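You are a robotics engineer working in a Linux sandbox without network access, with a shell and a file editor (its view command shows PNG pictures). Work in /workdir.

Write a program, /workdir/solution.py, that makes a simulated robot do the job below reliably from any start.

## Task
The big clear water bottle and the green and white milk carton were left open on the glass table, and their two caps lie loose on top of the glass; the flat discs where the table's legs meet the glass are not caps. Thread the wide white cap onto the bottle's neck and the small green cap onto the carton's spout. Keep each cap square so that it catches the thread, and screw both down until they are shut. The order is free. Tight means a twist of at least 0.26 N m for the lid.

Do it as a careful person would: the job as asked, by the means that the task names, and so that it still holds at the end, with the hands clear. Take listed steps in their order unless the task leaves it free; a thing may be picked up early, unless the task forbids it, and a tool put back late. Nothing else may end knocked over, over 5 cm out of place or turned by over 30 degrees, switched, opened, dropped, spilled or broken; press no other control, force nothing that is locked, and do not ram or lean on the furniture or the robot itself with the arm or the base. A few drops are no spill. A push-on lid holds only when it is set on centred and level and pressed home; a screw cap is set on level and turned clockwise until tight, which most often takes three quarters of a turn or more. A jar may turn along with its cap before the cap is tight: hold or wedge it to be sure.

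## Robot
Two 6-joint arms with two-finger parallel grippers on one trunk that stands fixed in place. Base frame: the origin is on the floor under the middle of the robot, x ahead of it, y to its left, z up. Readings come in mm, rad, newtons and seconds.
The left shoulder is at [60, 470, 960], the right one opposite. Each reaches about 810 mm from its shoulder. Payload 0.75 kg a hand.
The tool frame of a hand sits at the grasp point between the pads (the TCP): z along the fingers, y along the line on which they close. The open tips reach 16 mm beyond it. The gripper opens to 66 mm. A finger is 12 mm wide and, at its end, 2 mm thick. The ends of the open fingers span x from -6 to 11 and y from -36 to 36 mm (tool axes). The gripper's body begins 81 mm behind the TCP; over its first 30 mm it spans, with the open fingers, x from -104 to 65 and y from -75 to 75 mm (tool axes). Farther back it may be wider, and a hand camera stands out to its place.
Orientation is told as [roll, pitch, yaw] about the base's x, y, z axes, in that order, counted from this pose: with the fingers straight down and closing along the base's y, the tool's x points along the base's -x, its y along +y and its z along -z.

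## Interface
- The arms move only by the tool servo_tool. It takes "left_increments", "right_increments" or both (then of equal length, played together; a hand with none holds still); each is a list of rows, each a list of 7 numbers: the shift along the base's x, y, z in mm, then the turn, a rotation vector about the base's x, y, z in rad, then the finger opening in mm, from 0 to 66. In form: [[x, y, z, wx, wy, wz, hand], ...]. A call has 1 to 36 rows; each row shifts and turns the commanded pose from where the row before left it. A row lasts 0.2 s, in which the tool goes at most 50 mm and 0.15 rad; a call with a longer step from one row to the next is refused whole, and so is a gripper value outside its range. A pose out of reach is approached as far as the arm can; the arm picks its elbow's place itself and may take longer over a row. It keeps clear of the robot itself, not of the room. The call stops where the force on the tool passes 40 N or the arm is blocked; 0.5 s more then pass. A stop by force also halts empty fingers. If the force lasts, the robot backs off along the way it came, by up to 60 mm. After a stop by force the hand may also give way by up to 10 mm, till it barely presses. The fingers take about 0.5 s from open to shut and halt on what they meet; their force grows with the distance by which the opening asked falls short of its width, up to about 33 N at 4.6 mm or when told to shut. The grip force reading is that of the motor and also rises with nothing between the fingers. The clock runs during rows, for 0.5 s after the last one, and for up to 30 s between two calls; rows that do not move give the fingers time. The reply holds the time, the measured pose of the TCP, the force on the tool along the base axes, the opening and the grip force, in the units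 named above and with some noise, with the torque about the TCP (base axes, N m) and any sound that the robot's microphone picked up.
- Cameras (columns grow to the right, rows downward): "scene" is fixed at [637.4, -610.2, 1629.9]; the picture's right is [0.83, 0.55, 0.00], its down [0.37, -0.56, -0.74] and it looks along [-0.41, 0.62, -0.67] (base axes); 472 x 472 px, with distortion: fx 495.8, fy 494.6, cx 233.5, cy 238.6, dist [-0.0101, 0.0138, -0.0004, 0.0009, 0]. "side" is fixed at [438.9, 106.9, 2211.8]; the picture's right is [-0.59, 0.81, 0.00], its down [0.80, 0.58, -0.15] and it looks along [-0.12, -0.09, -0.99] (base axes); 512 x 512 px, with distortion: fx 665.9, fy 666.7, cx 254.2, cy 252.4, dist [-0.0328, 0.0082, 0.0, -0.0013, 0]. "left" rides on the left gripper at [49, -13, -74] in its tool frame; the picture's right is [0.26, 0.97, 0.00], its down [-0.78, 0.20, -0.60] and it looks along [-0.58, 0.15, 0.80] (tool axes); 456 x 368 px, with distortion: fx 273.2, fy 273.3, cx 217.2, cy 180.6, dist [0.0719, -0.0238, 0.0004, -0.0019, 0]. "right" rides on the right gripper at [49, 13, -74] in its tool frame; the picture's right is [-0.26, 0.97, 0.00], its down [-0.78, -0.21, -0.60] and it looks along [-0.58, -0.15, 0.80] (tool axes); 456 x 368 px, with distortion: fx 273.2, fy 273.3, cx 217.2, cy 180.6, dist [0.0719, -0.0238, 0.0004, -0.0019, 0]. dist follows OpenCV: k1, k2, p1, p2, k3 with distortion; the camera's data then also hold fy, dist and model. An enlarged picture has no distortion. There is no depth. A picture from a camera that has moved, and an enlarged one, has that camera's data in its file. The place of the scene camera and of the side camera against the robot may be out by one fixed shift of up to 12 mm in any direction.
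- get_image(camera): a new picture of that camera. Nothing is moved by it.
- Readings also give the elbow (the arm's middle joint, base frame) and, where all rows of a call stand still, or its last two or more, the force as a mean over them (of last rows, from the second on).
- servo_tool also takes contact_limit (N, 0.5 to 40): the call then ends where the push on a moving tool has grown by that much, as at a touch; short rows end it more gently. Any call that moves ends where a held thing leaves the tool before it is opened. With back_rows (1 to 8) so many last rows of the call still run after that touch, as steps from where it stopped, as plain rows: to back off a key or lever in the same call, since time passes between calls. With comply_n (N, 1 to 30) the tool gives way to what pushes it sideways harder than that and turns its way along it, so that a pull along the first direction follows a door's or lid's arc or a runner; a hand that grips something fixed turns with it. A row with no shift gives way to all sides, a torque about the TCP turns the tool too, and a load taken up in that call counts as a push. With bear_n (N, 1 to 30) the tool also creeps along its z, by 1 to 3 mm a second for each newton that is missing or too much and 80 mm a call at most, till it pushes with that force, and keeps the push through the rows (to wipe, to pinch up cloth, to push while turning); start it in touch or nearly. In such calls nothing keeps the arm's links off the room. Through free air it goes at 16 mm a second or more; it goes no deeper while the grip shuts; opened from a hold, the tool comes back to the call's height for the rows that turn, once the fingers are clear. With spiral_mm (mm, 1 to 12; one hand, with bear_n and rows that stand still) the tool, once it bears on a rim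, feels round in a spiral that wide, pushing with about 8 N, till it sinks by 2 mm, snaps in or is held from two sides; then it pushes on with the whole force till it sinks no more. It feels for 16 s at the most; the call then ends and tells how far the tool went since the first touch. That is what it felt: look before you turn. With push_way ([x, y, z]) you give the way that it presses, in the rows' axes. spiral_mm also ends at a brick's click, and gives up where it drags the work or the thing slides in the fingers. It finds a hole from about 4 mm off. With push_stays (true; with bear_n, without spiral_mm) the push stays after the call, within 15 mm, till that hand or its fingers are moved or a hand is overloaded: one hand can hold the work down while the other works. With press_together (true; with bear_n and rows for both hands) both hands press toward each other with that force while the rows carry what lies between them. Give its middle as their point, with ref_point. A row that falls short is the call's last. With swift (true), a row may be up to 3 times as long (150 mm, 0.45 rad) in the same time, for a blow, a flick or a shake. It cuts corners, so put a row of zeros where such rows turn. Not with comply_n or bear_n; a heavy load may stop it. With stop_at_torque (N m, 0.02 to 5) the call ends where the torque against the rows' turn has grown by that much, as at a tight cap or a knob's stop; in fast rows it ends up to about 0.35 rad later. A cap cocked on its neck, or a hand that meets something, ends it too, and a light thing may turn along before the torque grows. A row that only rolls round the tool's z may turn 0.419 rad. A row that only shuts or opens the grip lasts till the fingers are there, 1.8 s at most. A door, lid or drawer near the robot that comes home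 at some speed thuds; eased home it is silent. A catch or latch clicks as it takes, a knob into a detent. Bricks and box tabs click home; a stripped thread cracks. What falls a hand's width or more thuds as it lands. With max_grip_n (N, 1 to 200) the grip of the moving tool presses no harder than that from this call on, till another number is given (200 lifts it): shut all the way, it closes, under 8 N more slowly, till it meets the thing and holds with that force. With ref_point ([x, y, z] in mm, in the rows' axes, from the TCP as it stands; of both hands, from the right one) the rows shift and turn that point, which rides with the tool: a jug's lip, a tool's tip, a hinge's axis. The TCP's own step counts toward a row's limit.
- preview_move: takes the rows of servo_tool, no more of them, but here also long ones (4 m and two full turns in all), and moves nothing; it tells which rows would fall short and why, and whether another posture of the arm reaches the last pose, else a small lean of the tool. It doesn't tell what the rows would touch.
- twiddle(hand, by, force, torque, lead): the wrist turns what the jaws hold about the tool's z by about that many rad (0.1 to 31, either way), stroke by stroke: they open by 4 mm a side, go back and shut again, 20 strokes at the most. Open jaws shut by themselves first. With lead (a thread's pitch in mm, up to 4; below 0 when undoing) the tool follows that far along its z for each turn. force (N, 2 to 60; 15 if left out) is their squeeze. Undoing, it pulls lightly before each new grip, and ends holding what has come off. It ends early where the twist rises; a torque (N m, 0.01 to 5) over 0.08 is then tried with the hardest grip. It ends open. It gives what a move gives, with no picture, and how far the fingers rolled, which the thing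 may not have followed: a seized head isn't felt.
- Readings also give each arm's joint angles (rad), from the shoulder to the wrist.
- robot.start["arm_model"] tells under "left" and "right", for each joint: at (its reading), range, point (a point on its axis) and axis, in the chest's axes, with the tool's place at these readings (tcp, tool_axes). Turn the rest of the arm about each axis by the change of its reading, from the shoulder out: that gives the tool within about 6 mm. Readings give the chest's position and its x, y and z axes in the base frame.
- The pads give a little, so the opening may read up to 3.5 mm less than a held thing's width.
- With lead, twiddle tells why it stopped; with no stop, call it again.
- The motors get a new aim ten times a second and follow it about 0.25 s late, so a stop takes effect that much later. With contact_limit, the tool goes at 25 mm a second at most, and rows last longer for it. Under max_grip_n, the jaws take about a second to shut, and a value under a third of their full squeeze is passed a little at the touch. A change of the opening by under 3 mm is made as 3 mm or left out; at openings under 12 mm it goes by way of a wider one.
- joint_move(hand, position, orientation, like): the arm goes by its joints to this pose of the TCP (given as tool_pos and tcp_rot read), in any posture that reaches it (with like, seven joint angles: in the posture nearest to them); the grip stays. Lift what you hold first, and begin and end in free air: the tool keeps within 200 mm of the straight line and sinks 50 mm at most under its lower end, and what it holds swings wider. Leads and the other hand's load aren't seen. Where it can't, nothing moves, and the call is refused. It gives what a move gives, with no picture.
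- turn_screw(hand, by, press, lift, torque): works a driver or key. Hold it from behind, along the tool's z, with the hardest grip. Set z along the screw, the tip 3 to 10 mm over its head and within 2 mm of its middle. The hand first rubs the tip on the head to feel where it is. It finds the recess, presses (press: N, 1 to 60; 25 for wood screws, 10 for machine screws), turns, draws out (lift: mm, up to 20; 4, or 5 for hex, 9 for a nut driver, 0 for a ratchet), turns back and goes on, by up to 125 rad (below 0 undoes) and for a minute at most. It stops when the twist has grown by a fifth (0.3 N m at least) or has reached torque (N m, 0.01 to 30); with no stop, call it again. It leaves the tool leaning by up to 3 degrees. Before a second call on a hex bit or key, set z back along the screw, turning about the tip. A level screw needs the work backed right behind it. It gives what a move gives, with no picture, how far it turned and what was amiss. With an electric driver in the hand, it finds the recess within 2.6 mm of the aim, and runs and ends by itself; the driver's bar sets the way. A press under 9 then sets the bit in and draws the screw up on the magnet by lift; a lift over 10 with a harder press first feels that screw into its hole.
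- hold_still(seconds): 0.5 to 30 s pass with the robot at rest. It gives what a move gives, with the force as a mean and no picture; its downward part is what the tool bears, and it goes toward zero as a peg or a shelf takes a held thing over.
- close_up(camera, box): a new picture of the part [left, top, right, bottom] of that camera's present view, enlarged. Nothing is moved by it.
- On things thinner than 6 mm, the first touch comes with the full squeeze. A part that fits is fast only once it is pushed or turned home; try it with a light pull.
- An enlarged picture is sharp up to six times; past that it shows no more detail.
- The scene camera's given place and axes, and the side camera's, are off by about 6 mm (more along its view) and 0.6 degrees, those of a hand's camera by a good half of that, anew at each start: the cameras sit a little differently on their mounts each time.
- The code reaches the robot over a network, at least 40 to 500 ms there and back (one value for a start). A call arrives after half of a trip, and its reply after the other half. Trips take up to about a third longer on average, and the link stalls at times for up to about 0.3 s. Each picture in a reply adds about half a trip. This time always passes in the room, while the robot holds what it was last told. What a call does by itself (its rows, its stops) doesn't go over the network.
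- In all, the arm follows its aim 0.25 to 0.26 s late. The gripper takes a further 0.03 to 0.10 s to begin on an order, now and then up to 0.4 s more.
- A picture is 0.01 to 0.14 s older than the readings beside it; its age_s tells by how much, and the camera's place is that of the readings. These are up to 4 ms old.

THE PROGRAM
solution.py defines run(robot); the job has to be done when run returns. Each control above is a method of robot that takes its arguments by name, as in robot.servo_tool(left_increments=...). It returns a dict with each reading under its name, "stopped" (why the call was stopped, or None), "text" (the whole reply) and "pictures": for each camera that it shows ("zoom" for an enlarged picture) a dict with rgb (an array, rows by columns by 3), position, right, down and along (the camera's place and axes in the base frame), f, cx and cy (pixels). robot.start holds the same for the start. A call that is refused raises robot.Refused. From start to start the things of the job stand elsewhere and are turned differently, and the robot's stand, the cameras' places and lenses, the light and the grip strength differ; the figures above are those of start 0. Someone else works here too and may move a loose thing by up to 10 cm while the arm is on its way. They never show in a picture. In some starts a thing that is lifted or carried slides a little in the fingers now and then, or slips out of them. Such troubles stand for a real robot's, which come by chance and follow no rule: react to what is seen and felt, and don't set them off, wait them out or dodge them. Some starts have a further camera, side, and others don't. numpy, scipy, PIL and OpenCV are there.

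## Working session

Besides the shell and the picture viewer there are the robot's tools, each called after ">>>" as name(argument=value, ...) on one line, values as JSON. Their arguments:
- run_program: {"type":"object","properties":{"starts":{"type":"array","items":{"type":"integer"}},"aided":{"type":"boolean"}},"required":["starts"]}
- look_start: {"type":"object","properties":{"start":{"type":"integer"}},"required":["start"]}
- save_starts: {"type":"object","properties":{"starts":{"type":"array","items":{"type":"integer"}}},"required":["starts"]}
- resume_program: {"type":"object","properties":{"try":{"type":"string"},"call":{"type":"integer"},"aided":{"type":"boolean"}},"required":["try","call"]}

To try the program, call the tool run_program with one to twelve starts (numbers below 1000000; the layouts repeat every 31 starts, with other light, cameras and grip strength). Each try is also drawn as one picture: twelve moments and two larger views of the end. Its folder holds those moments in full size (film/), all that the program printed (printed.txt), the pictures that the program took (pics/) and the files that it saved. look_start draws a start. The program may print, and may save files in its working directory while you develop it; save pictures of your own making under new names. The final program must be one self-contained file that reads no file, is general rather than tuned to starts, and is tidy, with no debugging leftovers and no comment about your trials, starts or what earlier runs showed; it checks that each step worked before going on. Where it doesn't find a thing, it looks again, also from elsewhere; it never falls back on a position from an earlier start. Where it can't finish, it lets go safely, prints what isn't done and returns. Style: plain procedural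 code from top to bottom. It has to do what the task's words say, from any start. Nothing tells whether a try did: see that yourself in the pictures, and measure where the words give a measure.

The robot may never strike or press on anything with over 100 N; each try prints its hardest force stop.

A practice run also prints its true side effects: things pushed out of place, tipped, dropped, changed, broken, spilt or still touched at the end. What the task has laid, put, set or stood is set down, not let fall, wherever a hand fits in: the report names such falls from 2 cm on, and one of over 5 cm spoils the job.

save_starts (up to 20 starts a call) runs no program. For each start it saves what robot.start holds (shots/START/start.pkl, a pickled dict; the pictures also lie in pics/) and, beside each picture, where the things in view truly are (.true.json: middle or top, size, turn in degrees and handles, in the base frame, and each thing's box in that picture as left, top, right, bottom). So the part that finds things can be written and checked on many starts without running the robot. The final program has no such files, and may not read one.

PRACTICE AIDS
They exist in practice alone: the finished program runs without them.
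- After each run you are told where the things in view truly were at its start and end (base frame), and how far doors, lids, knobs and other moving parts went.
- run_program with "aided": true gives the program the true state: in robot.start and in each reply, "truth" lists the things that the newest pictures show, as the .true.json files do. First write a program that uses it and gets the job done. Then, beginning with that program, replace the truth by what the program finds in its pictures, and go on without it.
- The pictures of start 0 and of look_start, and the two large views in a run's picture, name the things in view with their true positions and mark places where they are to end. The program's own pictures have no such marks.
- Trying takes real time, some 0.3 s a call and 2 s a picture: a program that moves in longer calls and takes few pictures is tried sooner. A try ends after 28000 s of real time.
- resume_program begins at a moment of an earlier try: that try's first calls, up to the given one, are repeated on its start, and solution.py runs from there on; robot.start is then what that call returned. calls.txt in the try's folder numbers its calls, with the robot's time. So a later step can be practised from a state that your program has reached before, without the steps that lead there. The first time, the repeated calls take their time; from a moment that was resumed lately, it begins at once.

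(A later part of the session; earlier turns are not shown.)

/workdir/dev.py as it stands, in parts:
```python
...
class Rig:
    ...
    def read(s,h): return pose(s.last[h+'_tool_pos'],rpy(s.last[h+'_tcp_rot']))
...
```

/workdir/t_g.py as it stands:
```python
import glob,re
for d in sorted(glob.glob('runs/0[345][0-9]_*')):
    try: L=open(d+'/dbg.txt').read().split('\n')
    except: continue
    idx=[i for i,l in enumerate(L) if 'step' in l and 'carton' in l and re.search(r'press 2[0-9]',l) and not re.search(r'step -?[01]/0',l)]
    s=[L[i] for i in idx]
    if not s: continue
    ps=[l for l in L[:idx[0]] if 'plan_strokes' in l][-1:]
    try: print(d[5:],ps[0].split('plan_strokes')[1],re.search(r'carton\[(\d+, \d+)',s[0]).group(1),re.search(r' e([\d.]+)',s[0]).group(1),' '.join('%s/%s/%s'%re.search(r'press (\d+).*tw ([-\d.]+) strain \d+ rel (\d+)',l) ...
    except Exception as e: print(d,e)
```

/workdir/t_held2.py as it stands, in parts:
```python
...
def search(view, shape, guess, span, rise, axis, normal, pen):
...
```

```bash
cd /workdir && cp core.py core51.py; python3 t_g.py | grep ^051; for d in runs/051_*; do echo $d; grep -E "SEATED|HANGS|SET_DOWN|settle|STOP|REGRIP|plan_strokes|WRING|NO" $d/dbg.txt | cut -c1-170; done
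```

```text
051_start58  [ 125. -205.    0.] 432, 156 0.92 22/0.21/263 22/0.19/268 22/0.24/269 24/0.33/271 27/0.27/271 27/0.35/271 | ['271'] 0
051_start63  [ 131. -199.    0.] 461, 159 0.79 22/0.16/263 22/0.26/268 22/0.28/271 24/0.33/271 25/0.33/271 25/0.32/271 | ['270'] 0
051_start65  [ 127. -203.    0.] 449, 169 0.89 22/0.22/263 22/0.08/264 22/0.24/269 24/0.28/271 27/0.42/271 27/0.38/271 27/0.34/271 | ['270'] 0
051_start74  [ 141. -189.    0.] 501, 272 0.89 22/0.24/264 22/0.25/270 24/0.40/270 27/0.31/271 27/0.37/271 | ['270'] 0
051_start77  [ 138. -187.    0.] 497, 254 0.93 22/0.08/260 22/0.20/263 22/0.19/267 22/0.40/271 22/0.25/271 24/0.28/271 27/0.36/271 27/-0.17/270 27/0.39/271 27/0.43/271 | ['271'] 1
051_start79  [ 130. -195.    0.] 454, 189 0.90 22/0.15/260 22/0.21/265 22/0.25/271 24/0.38/271 27/0.40/271 27/0.42/271 27/0.34/271 | ['270'] 0
runs/051_start58
[26|57] measure 761 NO
[43|75] settle False 8 [ 1.45 -0.22  1.8 ] [-0.53 -0.48  0.58]
[60|101] SEATED rel 0 turned 0 along 0 gc[447, 127, 984] y14 t1 carton[446, 128, 867] y10 t1
[69|111] HANGS_ON True [456.6 129.5 987.6] tw 0.00 rel 68 turned 69 along 11 gc[452, 129, 1002] y-66 t1 carton[453, 131, 885] y-2 t1
[72|116] SET_DOWN  [439.  147.1 988.3] tw 0.00 rel 69 turned 69 along 11 gc[433, 147, 984] y-67 t2 carton[432, 151, 868] y-2 t2
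[72|116] plan_strokes [ 125. -205.    0.]
[90|143] settle False 8 [ 1.36 -0.02  2.26] [-0.17 -0.25  0.04]
[92|146] REGRIP  [435.6 157.4 985.5] tw 0.00 rel 69 turned 69 along 11 gc[430, 155, 983] y-67 t0 carton[430, 155, 867] y-2 t0
[102|160] plan_strokes [ 125. -205.    0.]
[113|176] REGRIP  [437.2 157.6 986.9] tw 0.00 rel 236 turned 237 along 14 gc[432, 156, 981] y122 t0 carton[432, 156, 867] y-6 t0
[132|191] WRING  [439.1 157.4 986.9] tw 0.35 rel 271 turned 276 along 36 gc[433, 155, 981] y66 t0 carton[433, 155, 866] y-27 t0
[132|191] plan_strokes [ 125. -205.    0.]
runs/051_start63
[26|57] measure 761 NO
[39|74] settle False 8 [ 0.14 -0.89  1.36] [-0.11 -0.54  1.27]
[53|98] UNSEATED rel 0 turned 0 along 0 gc[479, 134, 998] y21 t1 carton[480, 134, 866] y97 t0
[63|113] UNSEATED rel 0 turned 0 along 0 gc[478, 133, 1002] y21 t1 carton[480, 134, 866] y97 t0
[75|131] UNSEATED rel 0 turned 0 along 0 gc[478, 134, 1000] y21 t1 carton[480, 134, 866] y97 t0
[84|146] UNSEATED rel 0 turned 0 along 0 gc[480, 133, 1003] y21 t1 carton[480, 134, 866] y97 t0
[93|160] SEATED rel 0 turned 0 along 0 gc[482, 133, 984] y21 t1 carton[481, 133, 867] y97 t0
[102|171] HANGS_ON True [479.5 129.1 989.1] tw 0.00 rel 73 turned 72 along 8 gc[486, 137, 1000] y-59 t1 carton[485, 138, 883] y90 t1
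[105|177] SET_DOWN  [462.1 146.8 989.7] tw 0.00 rel 73 turned 72 along 8 gc[466, 154, 984] y-59 t2 carton[464, 156, 867] y90 t2
[105|177] plan_strokes [ 131. -199.    0.]
[118|199] REGRIP  [453.6 154.  987.1] tw 0.00 rel 73 turned 72 along 8 gc[460, 159, 983] y-59 t0 carton[460, 159, 866] y90 t0
[128|214] plan_strokes [ 131. -199.    0.]
[140|231] REGRIP  [454.9 155.  988.2] tw 0.00 rel 239 turned 240 along 8 gc[461, 159, 981] y134 t0 carton[461, 159, 867] y89 t0
[158|247] WRING  [456.5 153.3 988.2] tw 0.33 rel 271 turned 275 along 31 gc[462, 157, 981] y80 t0 carton[462, 157, 866] y67 t0
[158|247] plan_strokes [ 131. -199.    0.]
runs/051_start65
[26|55] measure 761 NO
[40|72] settle False 8 [ 1.12 -0.46  1.38] [-0.66 -0.71  0.06]
[54|94] SEATED rel 0 turned 0 along 0 gc[469, 146, 984] y19 t1 carton[468, 146, 867] y-35 t0
[63|103] HANGS_ON True [469.8 143.2 987.1] tw 0.00 rel 73 turned 74 along 6 gc[472, 148, 1001] y-60 t1 carton[473, 148, 884] y-41 t1
[66|108] SET_DOWN  [451.8 160.4 987.7] tw 0.00 rel 73 turned 74 along 6 gc[452, 164, 984] y-60 t1 carton[450, 167, 867] y-41 t2
[66|108] plan_strokes [ 127. -203.    0.]
[77|128] REGRIP  [447.9 167.  986.6] tw 0.00 rel 73 turned 74 along 6 gc[448, 169, 983] y-60 t0 carton[448, 169, 867] y-41 t0
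[87|142] plan_strokes [ 127. -203.    0.]
[97|156] REGRIP  [447.6 166.5 987.5] tw 0.00 rel 238 turned 240 along 6 gc[449, 169, 981] y134 t0 carton[449, 169, 866] y-42 t0
[118|173] WRING  [450.2 164.9 987.5] tw 0.42 rel 271 turned 274 along 36 gc[451, 167, 981] y72 t0 carton[451, 167, 866] y-71 t0
[118|173] plan_strokes [ 127. -203.    0.]
runs/051_start74
[25|56] measure 761 NO
[48|92] SEATED rel 0 turned 0 along 0 gc[527, 256, 984] y31 t1 carton[526, 255, 867] y172 t1
[57|103] HANGS_ON True [540.3 254.8 989.1] tw 0.00 rel 78 turned 79 along 1 gc[528, 259, 1002] y-48 t1 carton[527, 258, 886] y171 t1
[60|109] SET_DOWN  [518.5 266.8 989.3] tw 0.00 rel 78 turned 79 along 1 gc[506, 269, 984] y-48 t1 carton[503, 270, 867] y171 t1
[60|109] plan_strokes [ 141. -189.    0.]
[77|137] REGRIP  [511.8 269.2 987. ] tw 0.00 rel 77 turned 79 along 1 gc[500, 270, 983] y-47 t0 carton[500, 270, 867] y171 t0
[87|152] plan_strokes [ 141. -189.    0.]
[99|170] REGRIP  [511.9 271.1 988. ] tw 0.00 rel 233 turned 235 along 6 gc[500, 273, 982] y152 t0 carton[500, 273, 867] y166 t0
[116|187] WRING  [515.3 272.6 988. ] tw 0.40 rel 271 turned 276 along 21 gc[504, 273, 981] y99 t0 carton[504, 273, 866] y151 t0
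[116|187] plan_strokes [ 142. -188.    0.]
runs/051_start77
[56|102] SEATED rel 0 turned 0 along 0 gc[510, 249, 984] y-20 t0 carton[510, 250, 867] y-142 t0
[65|112] HANGS_ON True [505.7 242.7 989.3] tw 0.00 rel 77 turned 78 along 2 gc[511, 249, 1000] y-100 t1 carton[513, 250, 884] y-145 t1
[67|116] SET_DOWN  [497.3 247.1 989.9] tw 0.00 rel 77 turned 78 along 2 gc[501, 254, 984] y-99 t2 carton[499, 257, 867] y-144 t2
[67|116] plan_strokes [ 138. -187.    0.]
[78|134] REGRIP  [491.8 252.1 988.3] tw 0.00 rel 77 turned 78 along 2 gc[497, 259, 983] y-99 t0 carton[497, 259, 867] y-144 t0
[88|149] plan_strokes [ 138. -187.    0.]
[100|167] REGRIP  [491.5 247.3 987.5] tw 0.00 rel 243 turned 245 along -3 gc[496, 254, 981] y99 t0 carton[496, 254, 867] y-140 t0
[122|188] STOP stopped in row 2 (left hand): the force on the tool passed its limit at 40 N (the readings []
[129|194] WRING  [495.4 244.5 987.5] tw 0.43 rel 271 turned 276 along 37 gc[500, 251, 981] y32 t0 carton[500, 251, 866] y-179 t0
[129|194] plan_strokes [ 138. -187.    0.]
runs/051_start79
[25|50] measure 761 NO
[39|66] settle False 8 [ 2.15 -1.37  1.93] [-0.48 -0.22  0.64]
[56|90] UNSEATED rel 0 turned 0 along 0 gc[473, 164, 1000] y24 t1 carton[474, 165, 866] y-162 t0
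[65|103] UNSEATED rel 0 turned 0 along 0 gc[473, 165, 1000] y24 t1 carton[474, 165, 866] y-163 t0
[74|116] SEATED rel 0 turned 0 along 0 gc[476, 166, 984] y24 t0 carton[475, 165, 867] y-163 t0
[83|124] HANGS_ON True [488.5 163.3 987.5] tw 0.00 rel 71 turned 70 along 10 gc[480, 169, 1000] y-56 t1 carton[479, 169, 884] y-172 t1
[86|129] SET_DOWN  [471.1 179.3 988.2] tw 0.00 rel 71 turned 70 along 10 gc[461, 185, 984] y-56 t2 carton[457, 187, 868] y-172 t2
[86|129] plan_strokes [ 130. -195.    0.]
[97|147] REGRIP  [462.1 186.3 986.2] tw 0.00 rel 70 turned 70 along 10 gc[453, 189, 983] y-55 t0 carton[453, 190, 867] y-172 t0
[107|161] plan_strokes [ 130. -195.    0.]
[123|179] settle False 8 [-1.14 -1.46 -0.5 ] [ 0.36  0.43 -0.03]
[129|186] REGRIP  [463.  186.3 987.8] tw 0.00 rel 236 turned 238 along 12 gc[454, 189, 981] y137 t0 carton[454, 189, 867] y-174 t0
[150|201] WRING  [466.6 182.  987.8] tw 0.42 rel 271 turned 276 along 40 gc[457, 184, 981] y74 t0 carton[457, 184, 866] y158 t0
[150|201] plan_strokes [ 130. -195.    0.]
```

```bash
cd /workdir && sed -n 1,50p runs/051_start63/dbg.txt | cut -c1-190; echo; sed -n 9,38p runs/051_start79/dbg.txt | cut -c1-190
```

```text
[8|21] found [(array([474., 128., 983.]), [[288.0, 46.0]]), (array([ 424.,  -52., 1011.]), [[310.0, -184.0]])] gc[290, 50, 755] y-90 t0 carton[480, 134, 866] y97 t0 wc[310, -180, 764] y-90 t
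[8|21] plan left 9.0 250 20
[8|21] plan right -inf 0 0
[11|30] measure 983 ok [471.9 126.9 978. ] [-2.1 -1.1 -4.7] m0.97 s1.00
[14|35] measure 983 ok [479.  125.4 983.7] [ 7.6 -2.3  1.5] m0.76 s1.00
[17|42] measure 983 ok [477.7 131.1 982.3] [1.  2.2 0.1] m0.90 s1.00
[20|48] measure 983 ok [478.8 130.1 983.9] [1.8 0.6 2.1] m0.75 s1.00
[23|51] measure 983 ok [473.8 127.7 982.1] [-0.3  0.  -0.2] m0.86 s1.00
[23|51] neck [474.14 128.17 982.4 ] err [-0.1 -0.2 -0.1 -1.4  1.1 -4.4 -0.1  0.2 -0.1] [ 6.2 -1.1 -1.1]
[24|51] plan left 9.0 250 20
[26|57] measure 761 NO
[29|61] measure 761 ok [285.3  47.2 757.3] [-2.7  1.2 -4. ] m0.80 s1.00
[39|74] settle False 8 [ 0.14 -0.89  1.36] [-0.11 -0.54  1.27]
[41|76] held [0.4 0.9 8. ] [-0.33  0.   -0.94] scale 1.003 fit [0.  0.2 0.2] [-0.1 -0.2] m0.76 26.2 23.8
[43|78] held [0.4 0.9 8. ] [-0.33  0.   -0.94] scale 1.003 fit [0.  0.1 0.3] [-1.   0.5] m0.76 26.0 24.0
[43|78] FETCH_CAP  [474.1 128.2 982.4] tw 0.00 rel 0 turned 0 along 0 gc[291, 49, 779] y-87 t1 carton[480, 134, 866] y97 t0
[45|84] held [ 1.   0.9 12.2] [-0.33  0.   -0.94] scale 1.003 fit [-0.2 -0.   0.2] [2.4 0.5] m0.79 26.0 24.2
[46|84] measure 983 ok [473.8 129.1 983.7] [-0.3  1.   1.3] m0.78 s1.00
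[49|90]   move [-7.5  0.3  6.7] gc[472, 133, 990] y22 t19 carton[480, 134, 866] y97 t0
[51|94]   move [-1.2 -0.6  4.2] gc[479, 132, 988] y22 t19 carton[483, 134, 867] y97 t2
[53|98] UNSEATED rel 0 turned 0 along 0 gc[479, 134, 998] y21 t1 carton[480, 134, 866] y97 t0
[55|100] held [ 1.   0.9 12.2] [-0.33  0.   -0.94] scale 1.003 fit [-0.6  0.   0.1] [0.5 0.2] m0.81 26.0 24.0
[56|100] measure 983 ok [474.  129.  983.5] [-0.8 -0.2  1.1] m0.79 s1.00
[60|107]   move [-7.7  0.4  3.4] gc[472, 133, 987] y22 t19 carton[480, 134, 867] y97 t0
[61|109]   move [-1.3 -0.5  4.5] gc[478, 132, 988] y23 t20 carton[483, 133, 867] y97 t1
[63|113] UNSEATED rel 0 turned 0 along 0 gc[478, 133, 1002] y21 t1 carton[480, 134, 866] y97 t0
[65|116] held [ 1.   0.9 12.2] [-0.33  0.   -0.94] scale 1.003 fit [-0.5 -0.  -0.2] [0.2 0.3] m0.80 26.0 24.4
[66|116] measure 983 ok [474.2 129.  983.4] [-0.5 -0.   1. ] m0.78 s1.00
[70|123]   move [-7.3  3.2  4.2] gc[473, 136, 988] y22 t19 carton[480, 134, 866] y97 t0
[73|127]   move [-0.5  2.8  3.4] gc[479, 135, 987] y23 t19 carton[483, 134, 867] y97 t1
[75|131] UNSEATED rel 0 turned 0 along 0 gc[478, 134, 1000] y21 t1 carton[480, 134, 866] y97 t0
[77|134] held [ 1.   0.9 12.2] [-0.33  0.   -0.94] scale 1.003 fit [-0.4 -0.  -0.3] [0.1 0.1] m0.82 26.0 24.2
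[78|134] measure 983 ok [474.2 128.8 983.8] [-0.7 -0.2  1.4] m0.79 s1.00
[81|140]   move [-8.8 -2.8  5.5] gc[472, 129, 989] y23 t19 carton[480, 134, 866] y97 t0
[82|142]   move [-0.9 -3.4  6.3] gc[479, 129, 989] y23 t19 carton[484, 134, 867] y97 t2
[84|146] UNSEATED rel 0 turned 0 along 0 gc[480, 133, 1003] y21 t1 carton[480, 134, 866] y97 t0
[86|148] held [ 1.   0.9 12.2] [-0.33  0.   -0.94] scale 1.003 fit [-0.6  0.  -0.1] [0.6 0. ] m0.81 26.0 23.7
[87|148] measure 983 ok [474.2 129.  983.4] [-1.   0.1  1. ] m0.80 s1.00
[90|155]   move [-8.2  1.2  6.3] gc[472, 134, 989] y23 t19 carton[480, 134, 866] y97 t0
[92|158]   move [-1.2  1.6  3. ] gc[479, 134, 986] y23 t19 carton[480, 134, 866] y97 t0
[93|160] SEATED rel 0 turned 0 along 0 gc[482, 133, 984] y21 t1 carton[481, 133, 867] y97 t0
[95|163]   step 27/27 press 6 [477.5 128.9 989.1] [ 12. -12.   8.] e1.04 tw -0.02 strain 0 rel 26 turned 26 along 1 gc[481, 134, 984] y-6 t0 carton[481, 134, 866] y96 t0
[97|166]   step 27/27 press 6 [478.9 130.3 988.9] [-17.  11.  -0.] e1.05 tw -0.03 strain 0 rel 48 turned 46 along 7 gc[483, 137, 984] y-33 t0 carton[482, 137, 867] y91 t0
[99|168]   step 27/27 press 6 [479.5 129.1 989.1] [-19.  12.   2.] e0.91 tw -0.02 strain 0 rel 73 turned 72 along 8 gc[484, 136, 983] y-59 t0 carton[483, 137, 867] y90 t0
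[99|168] TURN_CAP  [479.5 129.1 989.4] tw 0.00 rel 73 turned 72 along 8 gc[484, 136, 983] y-59 t0 carton[483, 137, 867] y90 t0
[102|171] HANGS_ON True [479.5 129.1 989.1] tw 0.00 rel 73 turned 72 along 8 gc[486, 137, 1000] y-59 t1 carton[485, 138, 883] y90 t1
[105|177] SET_DOWN  [462.1 146.8 989.7] tw 0.00 rel 73 turned 72 along 8 gc[466, 154, 984] y-59 t2 carton[464, 156, 867] y90 t2
[105|177] plan_strokes [ 131. -199.    0.]
[107|180] LET_GO  [462.1 146.8 989.7] tw 0.00 rel 73 turned 72 along 8 gc[460, 159, 983] y-59 t0 carton[460, 159, 866] y90 t0
[109|188] measure 987 ok [453.8 154.3 987.8] [-8.3  7.6 -0.1] m0.75 s1.00

[22|45] neck [483.74 160.84 981.73] err [ 0.2  0.1 -0.3 -1.6 -2.5 -1.4 -0.1  0.1 -0. ] [-0.4  0.1 -2.2]
[23|45] plan left 10.0 250 15
[25|50] measure 761 NO
[28|53] measure 761 ok [299.4  96.  757.4] [ 1.4  2.  -3.9] m0.81 s1.00
[39|66] settle False 8 [ 2.15 -1.37  1.93] [-0.48 -0.22  0.64]
[44|70] held [-0.1  0.4  8.9] [-0.26 -0.   -0.97] scale 1.002 fit [0.  0.1 0.1] [0.1 0.2] m0.72 26.0 33.4
[46|72] held [-0.1  0.4  8.9] [-0.26 -0.   -0.97] scale 1.002 fit [0.1 0.2 0.3] [-0.8  1.2] m0.74 26.0 33.4
[46|72] FETCH_CAP  [483.7 160.8 981.7] tw 0.00 rel 0 turned 0 along 0 gc[294, 96, 775] y-90 t1 carton[474, 165, 866] y-162 t0
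[48|78] held [-0.1  0.4  8.9] [-0.26 -0.   -0.97] scale 1.002 fit [ 0.8 -0.  -0.9] [1.6 0.8] m0.67 26.0 33.2
[49|78] measure 983 ok [483.8 161.9 983.3] [0.  1.  1.6] m0.80 s1.00
[51|82]   move [-9.1 -0.4  7.1] gc[466, 164, 987] y26 t20 carton[474, 165, 866] y-162 t0
[54|86]   move [-0.6 -0.1  6.5] gc[475, 164, 987] y26 t20 carton[477, 165, 867] y-163 t2
[56|90] UNSEATED rel 0 turned 0 along 0 gc[473, 164, 1000] y24 t1 carton[474, 165, 866] y-162 t0
[58|92] held [ 0.6  0.4 13.1] [-0.26 -0.   -0.97] scale 1.002 fit [-0.1 -0.   0.1] [ 1. -0.] m0.73 26.0 33.2
[59|92] measure 983 ok [483.8 161.6 982.9] [-0.8 -0.3  1.1] m0.80 s1.00
[61|96]   move [-9.2 -0.2  4.4] gc[464, 164, 989] y26 t19 carton[474, 165, 866] y-162 t0
[63|100]   move [ 0.5 -0.4  3.7] gc[474, 164, 988] y25 t20 carton[478, 165, 867] y-163 t2
[65|103] UNSEATED rel 0 turned 0 along 0 gc[473, 165, 1000] y24 t1 carton[474, 165, 866] y-163 t0
[67|105] held [ 0.6  0.4 13.1] [-0.26 -0.   -0.97] scale 1.002 fit [-0.1 -0.   0. ] [ 1.2 -0.2] m0.73 26.0 33.3
[68|105] measure 983 ok [484.1 161.6 983.2] [-0.3 -0.1  1.5] m0.80 s1.00
[72|111]   move [-7.6  3.5  4.7] gc[466, 168, 989] y26 t19 carton[474, 165, 866] y-163 t0
[73|113]   move [-1.4  1.4  3.3] gc[473, 166, 987] y26 t20 carton[474, 165, 866] y-163 t0
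[74|116] SEATED rel 0 turned 0 along 0 gc[476, 166, 984] y24 t0 carton[475, 165, 867] y-163 t0
[76|118]   step 27/27 press 6 [487.3 162.9 987.3] [ 14. -13.   8.] e1.05 tw -0.03 strain 0 rel 26 turned 26 along 1 gc[475, 167, 984] y-3 t1 carton[475, 166, 867] y-164 t0
[78|120]   step 26/27 press 6 [488.  162.6 987.5] [-14.   8.   2.] e1.02 tw 0.00 strain 0 rel 45 turned 44 along 9 gc[476, 168, 984] y-29 t0 carton[476, 168, 867] y-171 t0
[80|122]   step 27/27 press 6 [488.5 163.3 987.5] [-16.   9.   4.] e0.92 tw -0.05 strain 0 rel 71 turned 70 along 10 gc[478, 169, 983] y-56 t1 carton[477, 169, 867] y-172 t1
[80|122] TURN_CAP  [488.5 163.3 987.7] tw 0.00 rel 71 turned 70 along 10 gc[478, 169, 983] y-56 t1 carton[477, 169, 867] y-172 t1
[83|124] HANGS_ON True [488.5 163.3 987.5] tw 0.00 rel 71 turned 70 along 10 gc[480, 169, 1000] y-56 t1 carton[479, 169, 884] y-172 t1
[86|129] SET_DOWN  [471.1 179.3 988.2] tw 0.00 rel 71 turned 70 along 10 gc[461, 185, 984] y-56 t2 carton[457, 187, 868] y-172 t2
[86|129] plan_strokes [ 130. -195.    0.]
```

```bash
cd /workdir && cat > t_hook.py <<'E'
import glob,re,sys,numpy as np
pat=re.compile(r'move \[(.*?)\] (gc|wc)\[(.*?)\] y\S+ t(\d+) \w+\[(.*?)\] y\S+ t(\d+)')
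for kind in ('gc','wc'):
  for d in sorted(glob.glob('runs/0[4-9][0-9]_*')):
    if d[5:8]<(sys.argv[1] if len(sys.argv)>1 else '040'): continue
    try: L=open(d+'/dbg.txt').read().split('\n')
    except: continue
    for i,l in enumerate(L):
        if 'SEATED' in l and kind+'[' in l:
            ms=[m for m in (pat.search(x) for x in L[max(i-4,0):i]) if m][-2:]
            if len(ms)<2 or int(ms[0].group(4))<8: continue
            base=np.array(eval(ms[0].group(5)),float); s=''
            b0=np.array(ms[0].group(1).split(),float); u=b0[:2]/np.linalg.norm(b0[:2]); b1=np.array(ms[1].group(1).split(),float); u=(b0-b1)[:2]/np.linalg.norm((b0-b1)[:2]); w=np.array([-u[1],u[0]])
            mouth,half=(982.7,5.6) if kind=='gc' else (1038.6,13.7)
            for m in ms:
                b=np.array(m.group(1).split(),float); c=np.array(eval(m.group(3)),float); v=np.array(eval(m.group(5)),float)
                s+=' | bel out %.1f side %.1f h %.1f  true out %.0f side %.0f h %.1f drag %.0f t%s'%(b[:2]@u,b[:2]@w,b[2]-(4.8 if kind=='gc' else 22),(c-base)[:2]@u,(c-base)[:2]@w,c[2]-half-mouth,-(v-base)[:2]@u,m.group(6))
            print(d[5:],kind,'FAIL' if 'UNSEATED' in l else 'ok  ',s)
E
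python3 t_hook.py
```

```text
047_start62 gc ok    | bel out 7.6 side -0.3 h -0.3  true out 5 side 0 h -0.3 drag 0 t0 | bel out 0.7 side -0.3 h -3.2  true out -1 side 0 h -2.3 drag 1 t1
047_start64 gc ok    | bel out 8.1 side -0.0 h -1.1  true out 6 side 0 h -0.3 drag 0 t0 | bel out 0.5 side -0.0 h -1.4  true out -1 side -0 h -0.3 drag 2 t1
047_start66 gc ok    | bel out 7.2 side 0.3 h 1.7  true out 5 side -0 h 1.7 drag 0 t0 | bel out 0.8 side 0.3 h -1.4  true out -1 side -0 h -1.3 drag 1 t1
047_start68 gc ok    | bel out 8.6 side -0.2 h 1.1  true out 6 side -0 h 2.7 drag 0 t0 | bel out 1.2 side -0.2 h 1.1  true out -1 side -0 h 2.7 drag 1 t1
047_start69 gc ok    | bel out 8.5 side -1.2 h 0.1  true out 6 side -2 h 2.7 drag 0 t0 | bel out 1.6 side -1.2 h -2.8  true out -1 side -2 h -0.3 drag 1 t1
047_start70 gc ok    | bel out 7.2 side -1.1 h 1.6  true out 5 side -0 h 2.7 drag 0 t0 | bel out -0.0 side -1.1 h -3.3  true out -2 side -1 h -2.3 drag 1 t1
049_start64 gc ok    | bel out 7.4 side 1.2 h -0.5  true out 5 side 1 h -0.3 drag 0 t0 | bel out 1.0 side 1.2 h -3.3  true out -1 side 0 h -3.3 drag 1 t1
049_start64 gc ok    | bel out 6.8 side -0.6 h -2.3  true out 4 side -0 h -3.3 drag 0 t0 | bel out -1.4 side -0.6 h -2.0  true out -5 side 0 h -2.3 drag 4 t2
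049_start80 gc ok    | bel out 7.8 side 0.1 h 0.2  true out 5 side 0 h 1.7 drag 0 t0 | bel out 0.4 side 0.1 h -4.0  true out -1 side -0 h -3.3 drag 1 t1
049_start80 gc ok    | bel out 6.3 side -0.2 h -1.7  true out 4 side 0 h -0.3 drag 0 t0 | bel out 0.6 side -0.2 h -3.8  true out -1 side -0 h -3.3 drag 1 t1
050_start74 gc ok    | bel out 8.3 side -0.8 h -1.1  true out 7 side -1 h -0.3 drag 0 t0 | bel out 1.8 side -0.8 h -3.4  true out 1 side -0 h -2.3 drag 0 t0
050_start77 gc ok    | bel out 7.9 side 0.5 h 1.4  true out 5 side 1 h 1.7 drag 0 t0 | bel out 1.0 side 0.5 h -0.5  true out -1 side 0 h -0.3 drag 1 t1
051_start58 gc ok    | bel out 9.0 side 0.6 h 2.7  true out 8 side 1 h 2.7 drag 0 t0 | bel out 1.0 side 0.6 h -1.6  true out 0 side 1 h -1.3 drag 3 t1
051_start63 gc FAIL  | bel out 7.5 side 0.8 h 1.9  true out 8 side 2 h 1.7 drag 0 t0 | bel out 1.1 side 0.8 h -0.6  true out 1 side 2 h -0.3 drag 3 t2
051_start63 gc FAIL  | bel out 7.7 side 0.7 h -1.4  true out 8 side 2 h -1.3 drag 0 t0 | bel out 1.2 side 0.7 h -0.3  true out 2 side 2 h -0.3 drag 3 t1
051_start63 gc FAIL  | bel out 7.5 side -2.8 h -0.6  true out 7 side -2 h -0.3 drag 0 t0 | bel out 0.7 side -2.8 h -1.4  true out 1 side -1 h -1.3 drag 3 t1
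051_start63 gc FAIL  | bel out 8.6 side 3.5 h 0.7  true out 8 side 6 h 0.7 drag 0 t0 | bel out 0.6 side 3.5 h 1.5  true out 1 side 5 h 0.7 drag 4 t2
051_start63 gc ok    | bel out 8.1 side -1.7 h 1.5  true out 8 side -0 h 0.7 drag 0 t0 | bel out 1.1 side -1.7 h -1.8  true out 1 side -0 h -2.3 drag 0 t0
051_start65 gc ok    | bel out 9.9 side 1.9 h 2.5  true out 9 side 1 h 2.7 drag 0 t0 | bel out 0.4 side 1.9 h -2.4  true out -0 side 2 h -2.3 drag 1 t1
051_start74 gc ok    | bel out 8.3 side -1.3 h 0.8  true out 8 side -1 h 1.7 drag 0 t0 | bel out 0.9 side -1.3 h -2.1  true out 0 side -1 h -1.3 drag 2 t1
051_start77 gc ok    | bel out 7.4 side -0.1 h 2.0  true out 5 side 1 h 1.7 drag 0 t0 | bel out 0.9 side -0.1 h -1.8  true out -1 side 1 h -2.3 drag 1 t1
051_start79 gc FAIL  | bel out 9.1 side 0.1 h 2.3  true out 8 side 1 h -1.3 drag 0 t0 | bel out 0.6 side 0.1 h 1.7  true out -1 side 1 h -1.3 drag 3 t2
051_start79 gc FAIL  | bel out 9.2 side 0.4 h -0.4  true out 10 side 1 h 0.7 drag 0 t0 | bel out -0.5 side 0.4 h -1.1  true out -0 side 1 h -0.3 drag 4 t2
051_start79 gc ok    | bel out 8.3 side -0.9 h -0.1  true out 9 side -0 h 0.7 drag 0 t0 | bel out 1.8 side -0.9 h -1.5  true out 1 side -1 h -1.3 drag 0 t0
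047_start62 wc ok    | bel out 11.4 side 0.9 h -2.5  true out 9 side 1 h -2.3 drag 0 t0 | bel out 5.0 side 0.9 h 0.5  true out 3 side 1 h 0.7 drag 0 t0
047_start64 wc ok    | bel out 10.8 side 1.8 h 1.5  true out 7 side 1 h 2.7 drag 0 t0 | bel out 3.9 side 1.8 h -0.7  true out 0 side 1 h -0.3 drag 1 t1
047_start66 wc ok    | bel out 12.1 side 0.4 h 2.7  true out 8 side 0 h 2.7 drag 0 t0 | bel out 5.3 side 0.4 h -1.6  true out 1 side 0 h -1.3 drag 1 t0
047_start68 wc ok    | bel out 11.9 side 1.7 h 0.8  true out 7 side 1 h 1.7 drag 0 t0 | bel out 5.7 side 1.7 h -3.9  true out 2 side 1 h -3.3 drag 1 t0
047_start69 wc FAIL  | bel out 12.2 side 0.4 h 1.3  true out 10 side 1 h 2.7 drag 0 t0 | bel out 4.2 side 0.4 h -1.2  true out 2 side 1 h -0.3 drag 1 t0
047_start69 wc ok    | bel out 12.8 side 0.2 h 4.0  true out 10 side 1 h 4.7 drag 0 t0 | bel out 3.3 side 0.2 h -4.4  true out 2 side 2 h -3.3 drag 1 t0
047_start70 wc ok    | bel out 11.9 side 3.8 h -0.1  true out 9 side 3 h -0.3 drag 0 t0 | bel out 4.4 side 3.8 h 2.0  true out 1 side 3 h 2.7 drag 1 t1
049_start64 wc ok    | bel out 10.0 side 0.2 h 0.9  true out 6 side -0 h 1.7 drag 0 t0 | bel out 5.5 side 0.2 h -2.8  true out 2 side 0 h -2.3 drag 1 t0
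049_start74 wc ok    | bel out 11.8 side 2.0 h 0.6  true out 8 side 1 h 0.7 drag 0 t0 | bel out 4.6 side 2.0 h -0.9  true out 1 side 1 h -0.3 drag 1 t1
049_start80 wc ok    | bel out 11.2 side 1.6 h 6.1  true out 9 side 0 h 5.7 drag 0 t0 | bel out 3.6 side 1.6 h -6.3  true out 2 side 0 h -7.3 drag 0 t0
050_start64 wc ok    | bel out 11.0 side 1.4 h -1.3  true out 6 side 1 h -1.3 drag 0 t0 | bel out 4.4 side 1.4 h -1.5  true out -0 side 1 h -1.3 drag 3 t1
050_start74 wc ok    | bel out 12.0 side 1.6 h 3.5  true out 7 side 1 h 2.7 drag 0 t0 | bel out 3.5 side 1.6 h -1.4  true out -1 side 0 h -1.3 drag 2 t1
050_start77 wc ok    | bel out 11.4 side 0.6 h 0.0  true out 7 side 0 h -0.3 drag 0 t0 | bel out 5.3 side 0.6 h -2.5  true out 1 side -1 h -2.3 drag 1 t0
```

```bash
cd /workdir && ls && wc -l src/* core.py && cat build.sh
```

```text
__pycache__
att.pkl
attfit.py
attfit2.py
ba.py
build.sh
cal0.py
calls.py
carton_solution.py
comp.py
comp2.py
comp3.py
core.py
core33.py
core35.py
core36.py
core39.py
core42.py
core43.py
core45.py
core47.py
core48.py
core49.py
core50.py
core51.py
cover.py
cover2.py
cover3.py
det.py
dev.py
dev_solution.py
e1.py
e2.py
e3.py
ed.py
err20.pkl
err26.pkl
fault_solution.py
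fitsio.py
fm.py
ft.py
geo.py
geo2.py
grab.py
hooks.py
jerr.py
jtau.py
keep.pkl
kin.py
layouts.py
lines.py
old
pics
pics.py
plan0.py
plan1.py
plays.py
ps.py
rep.py
runs
sc.pkl
sc1.py
sc2.py
seq.py
sh.pkl
sh2.pkl
sheet.py
shots
show.py
solution.py
src
start0
stops.py
t.png
t1.png
t_c.py
t_c2.py
t_c3.py
t_c4.py
t_c5.py
t_c6.py
t_cap.py
t_cap2.py
t_desc.py
t_g.py
t_geo.py
t_h3.py
t_h4.py
t_hang.py
t_hang2.py
t_held.py
t_held2.py
t_hook.py
t_lay.py
t_meas.py
t_plan.py
t_sq.py
t_sq2.py
t_tare.py
t_tw.py
t_up.py
tab.py
tap.py
tq.py
v
walk.py
wk.py
wk2.py
wk3.py
zs.py
    94 src/0_head.py
   123 src/1_geometry.py
   234 src/2_vision.py
    76 src/3_calibration.py
   131 src/4_motion.py
   101 src/5_looking.py
    81 src/6_plan.py
   170 src/7_caps.py
   198 src/8_screw.py
    84 src/9_run.py
  1292 core.py
  2584 total
#!/bin/bash
cd /workdir; cat src/[0-9]_*.py > core.py
```

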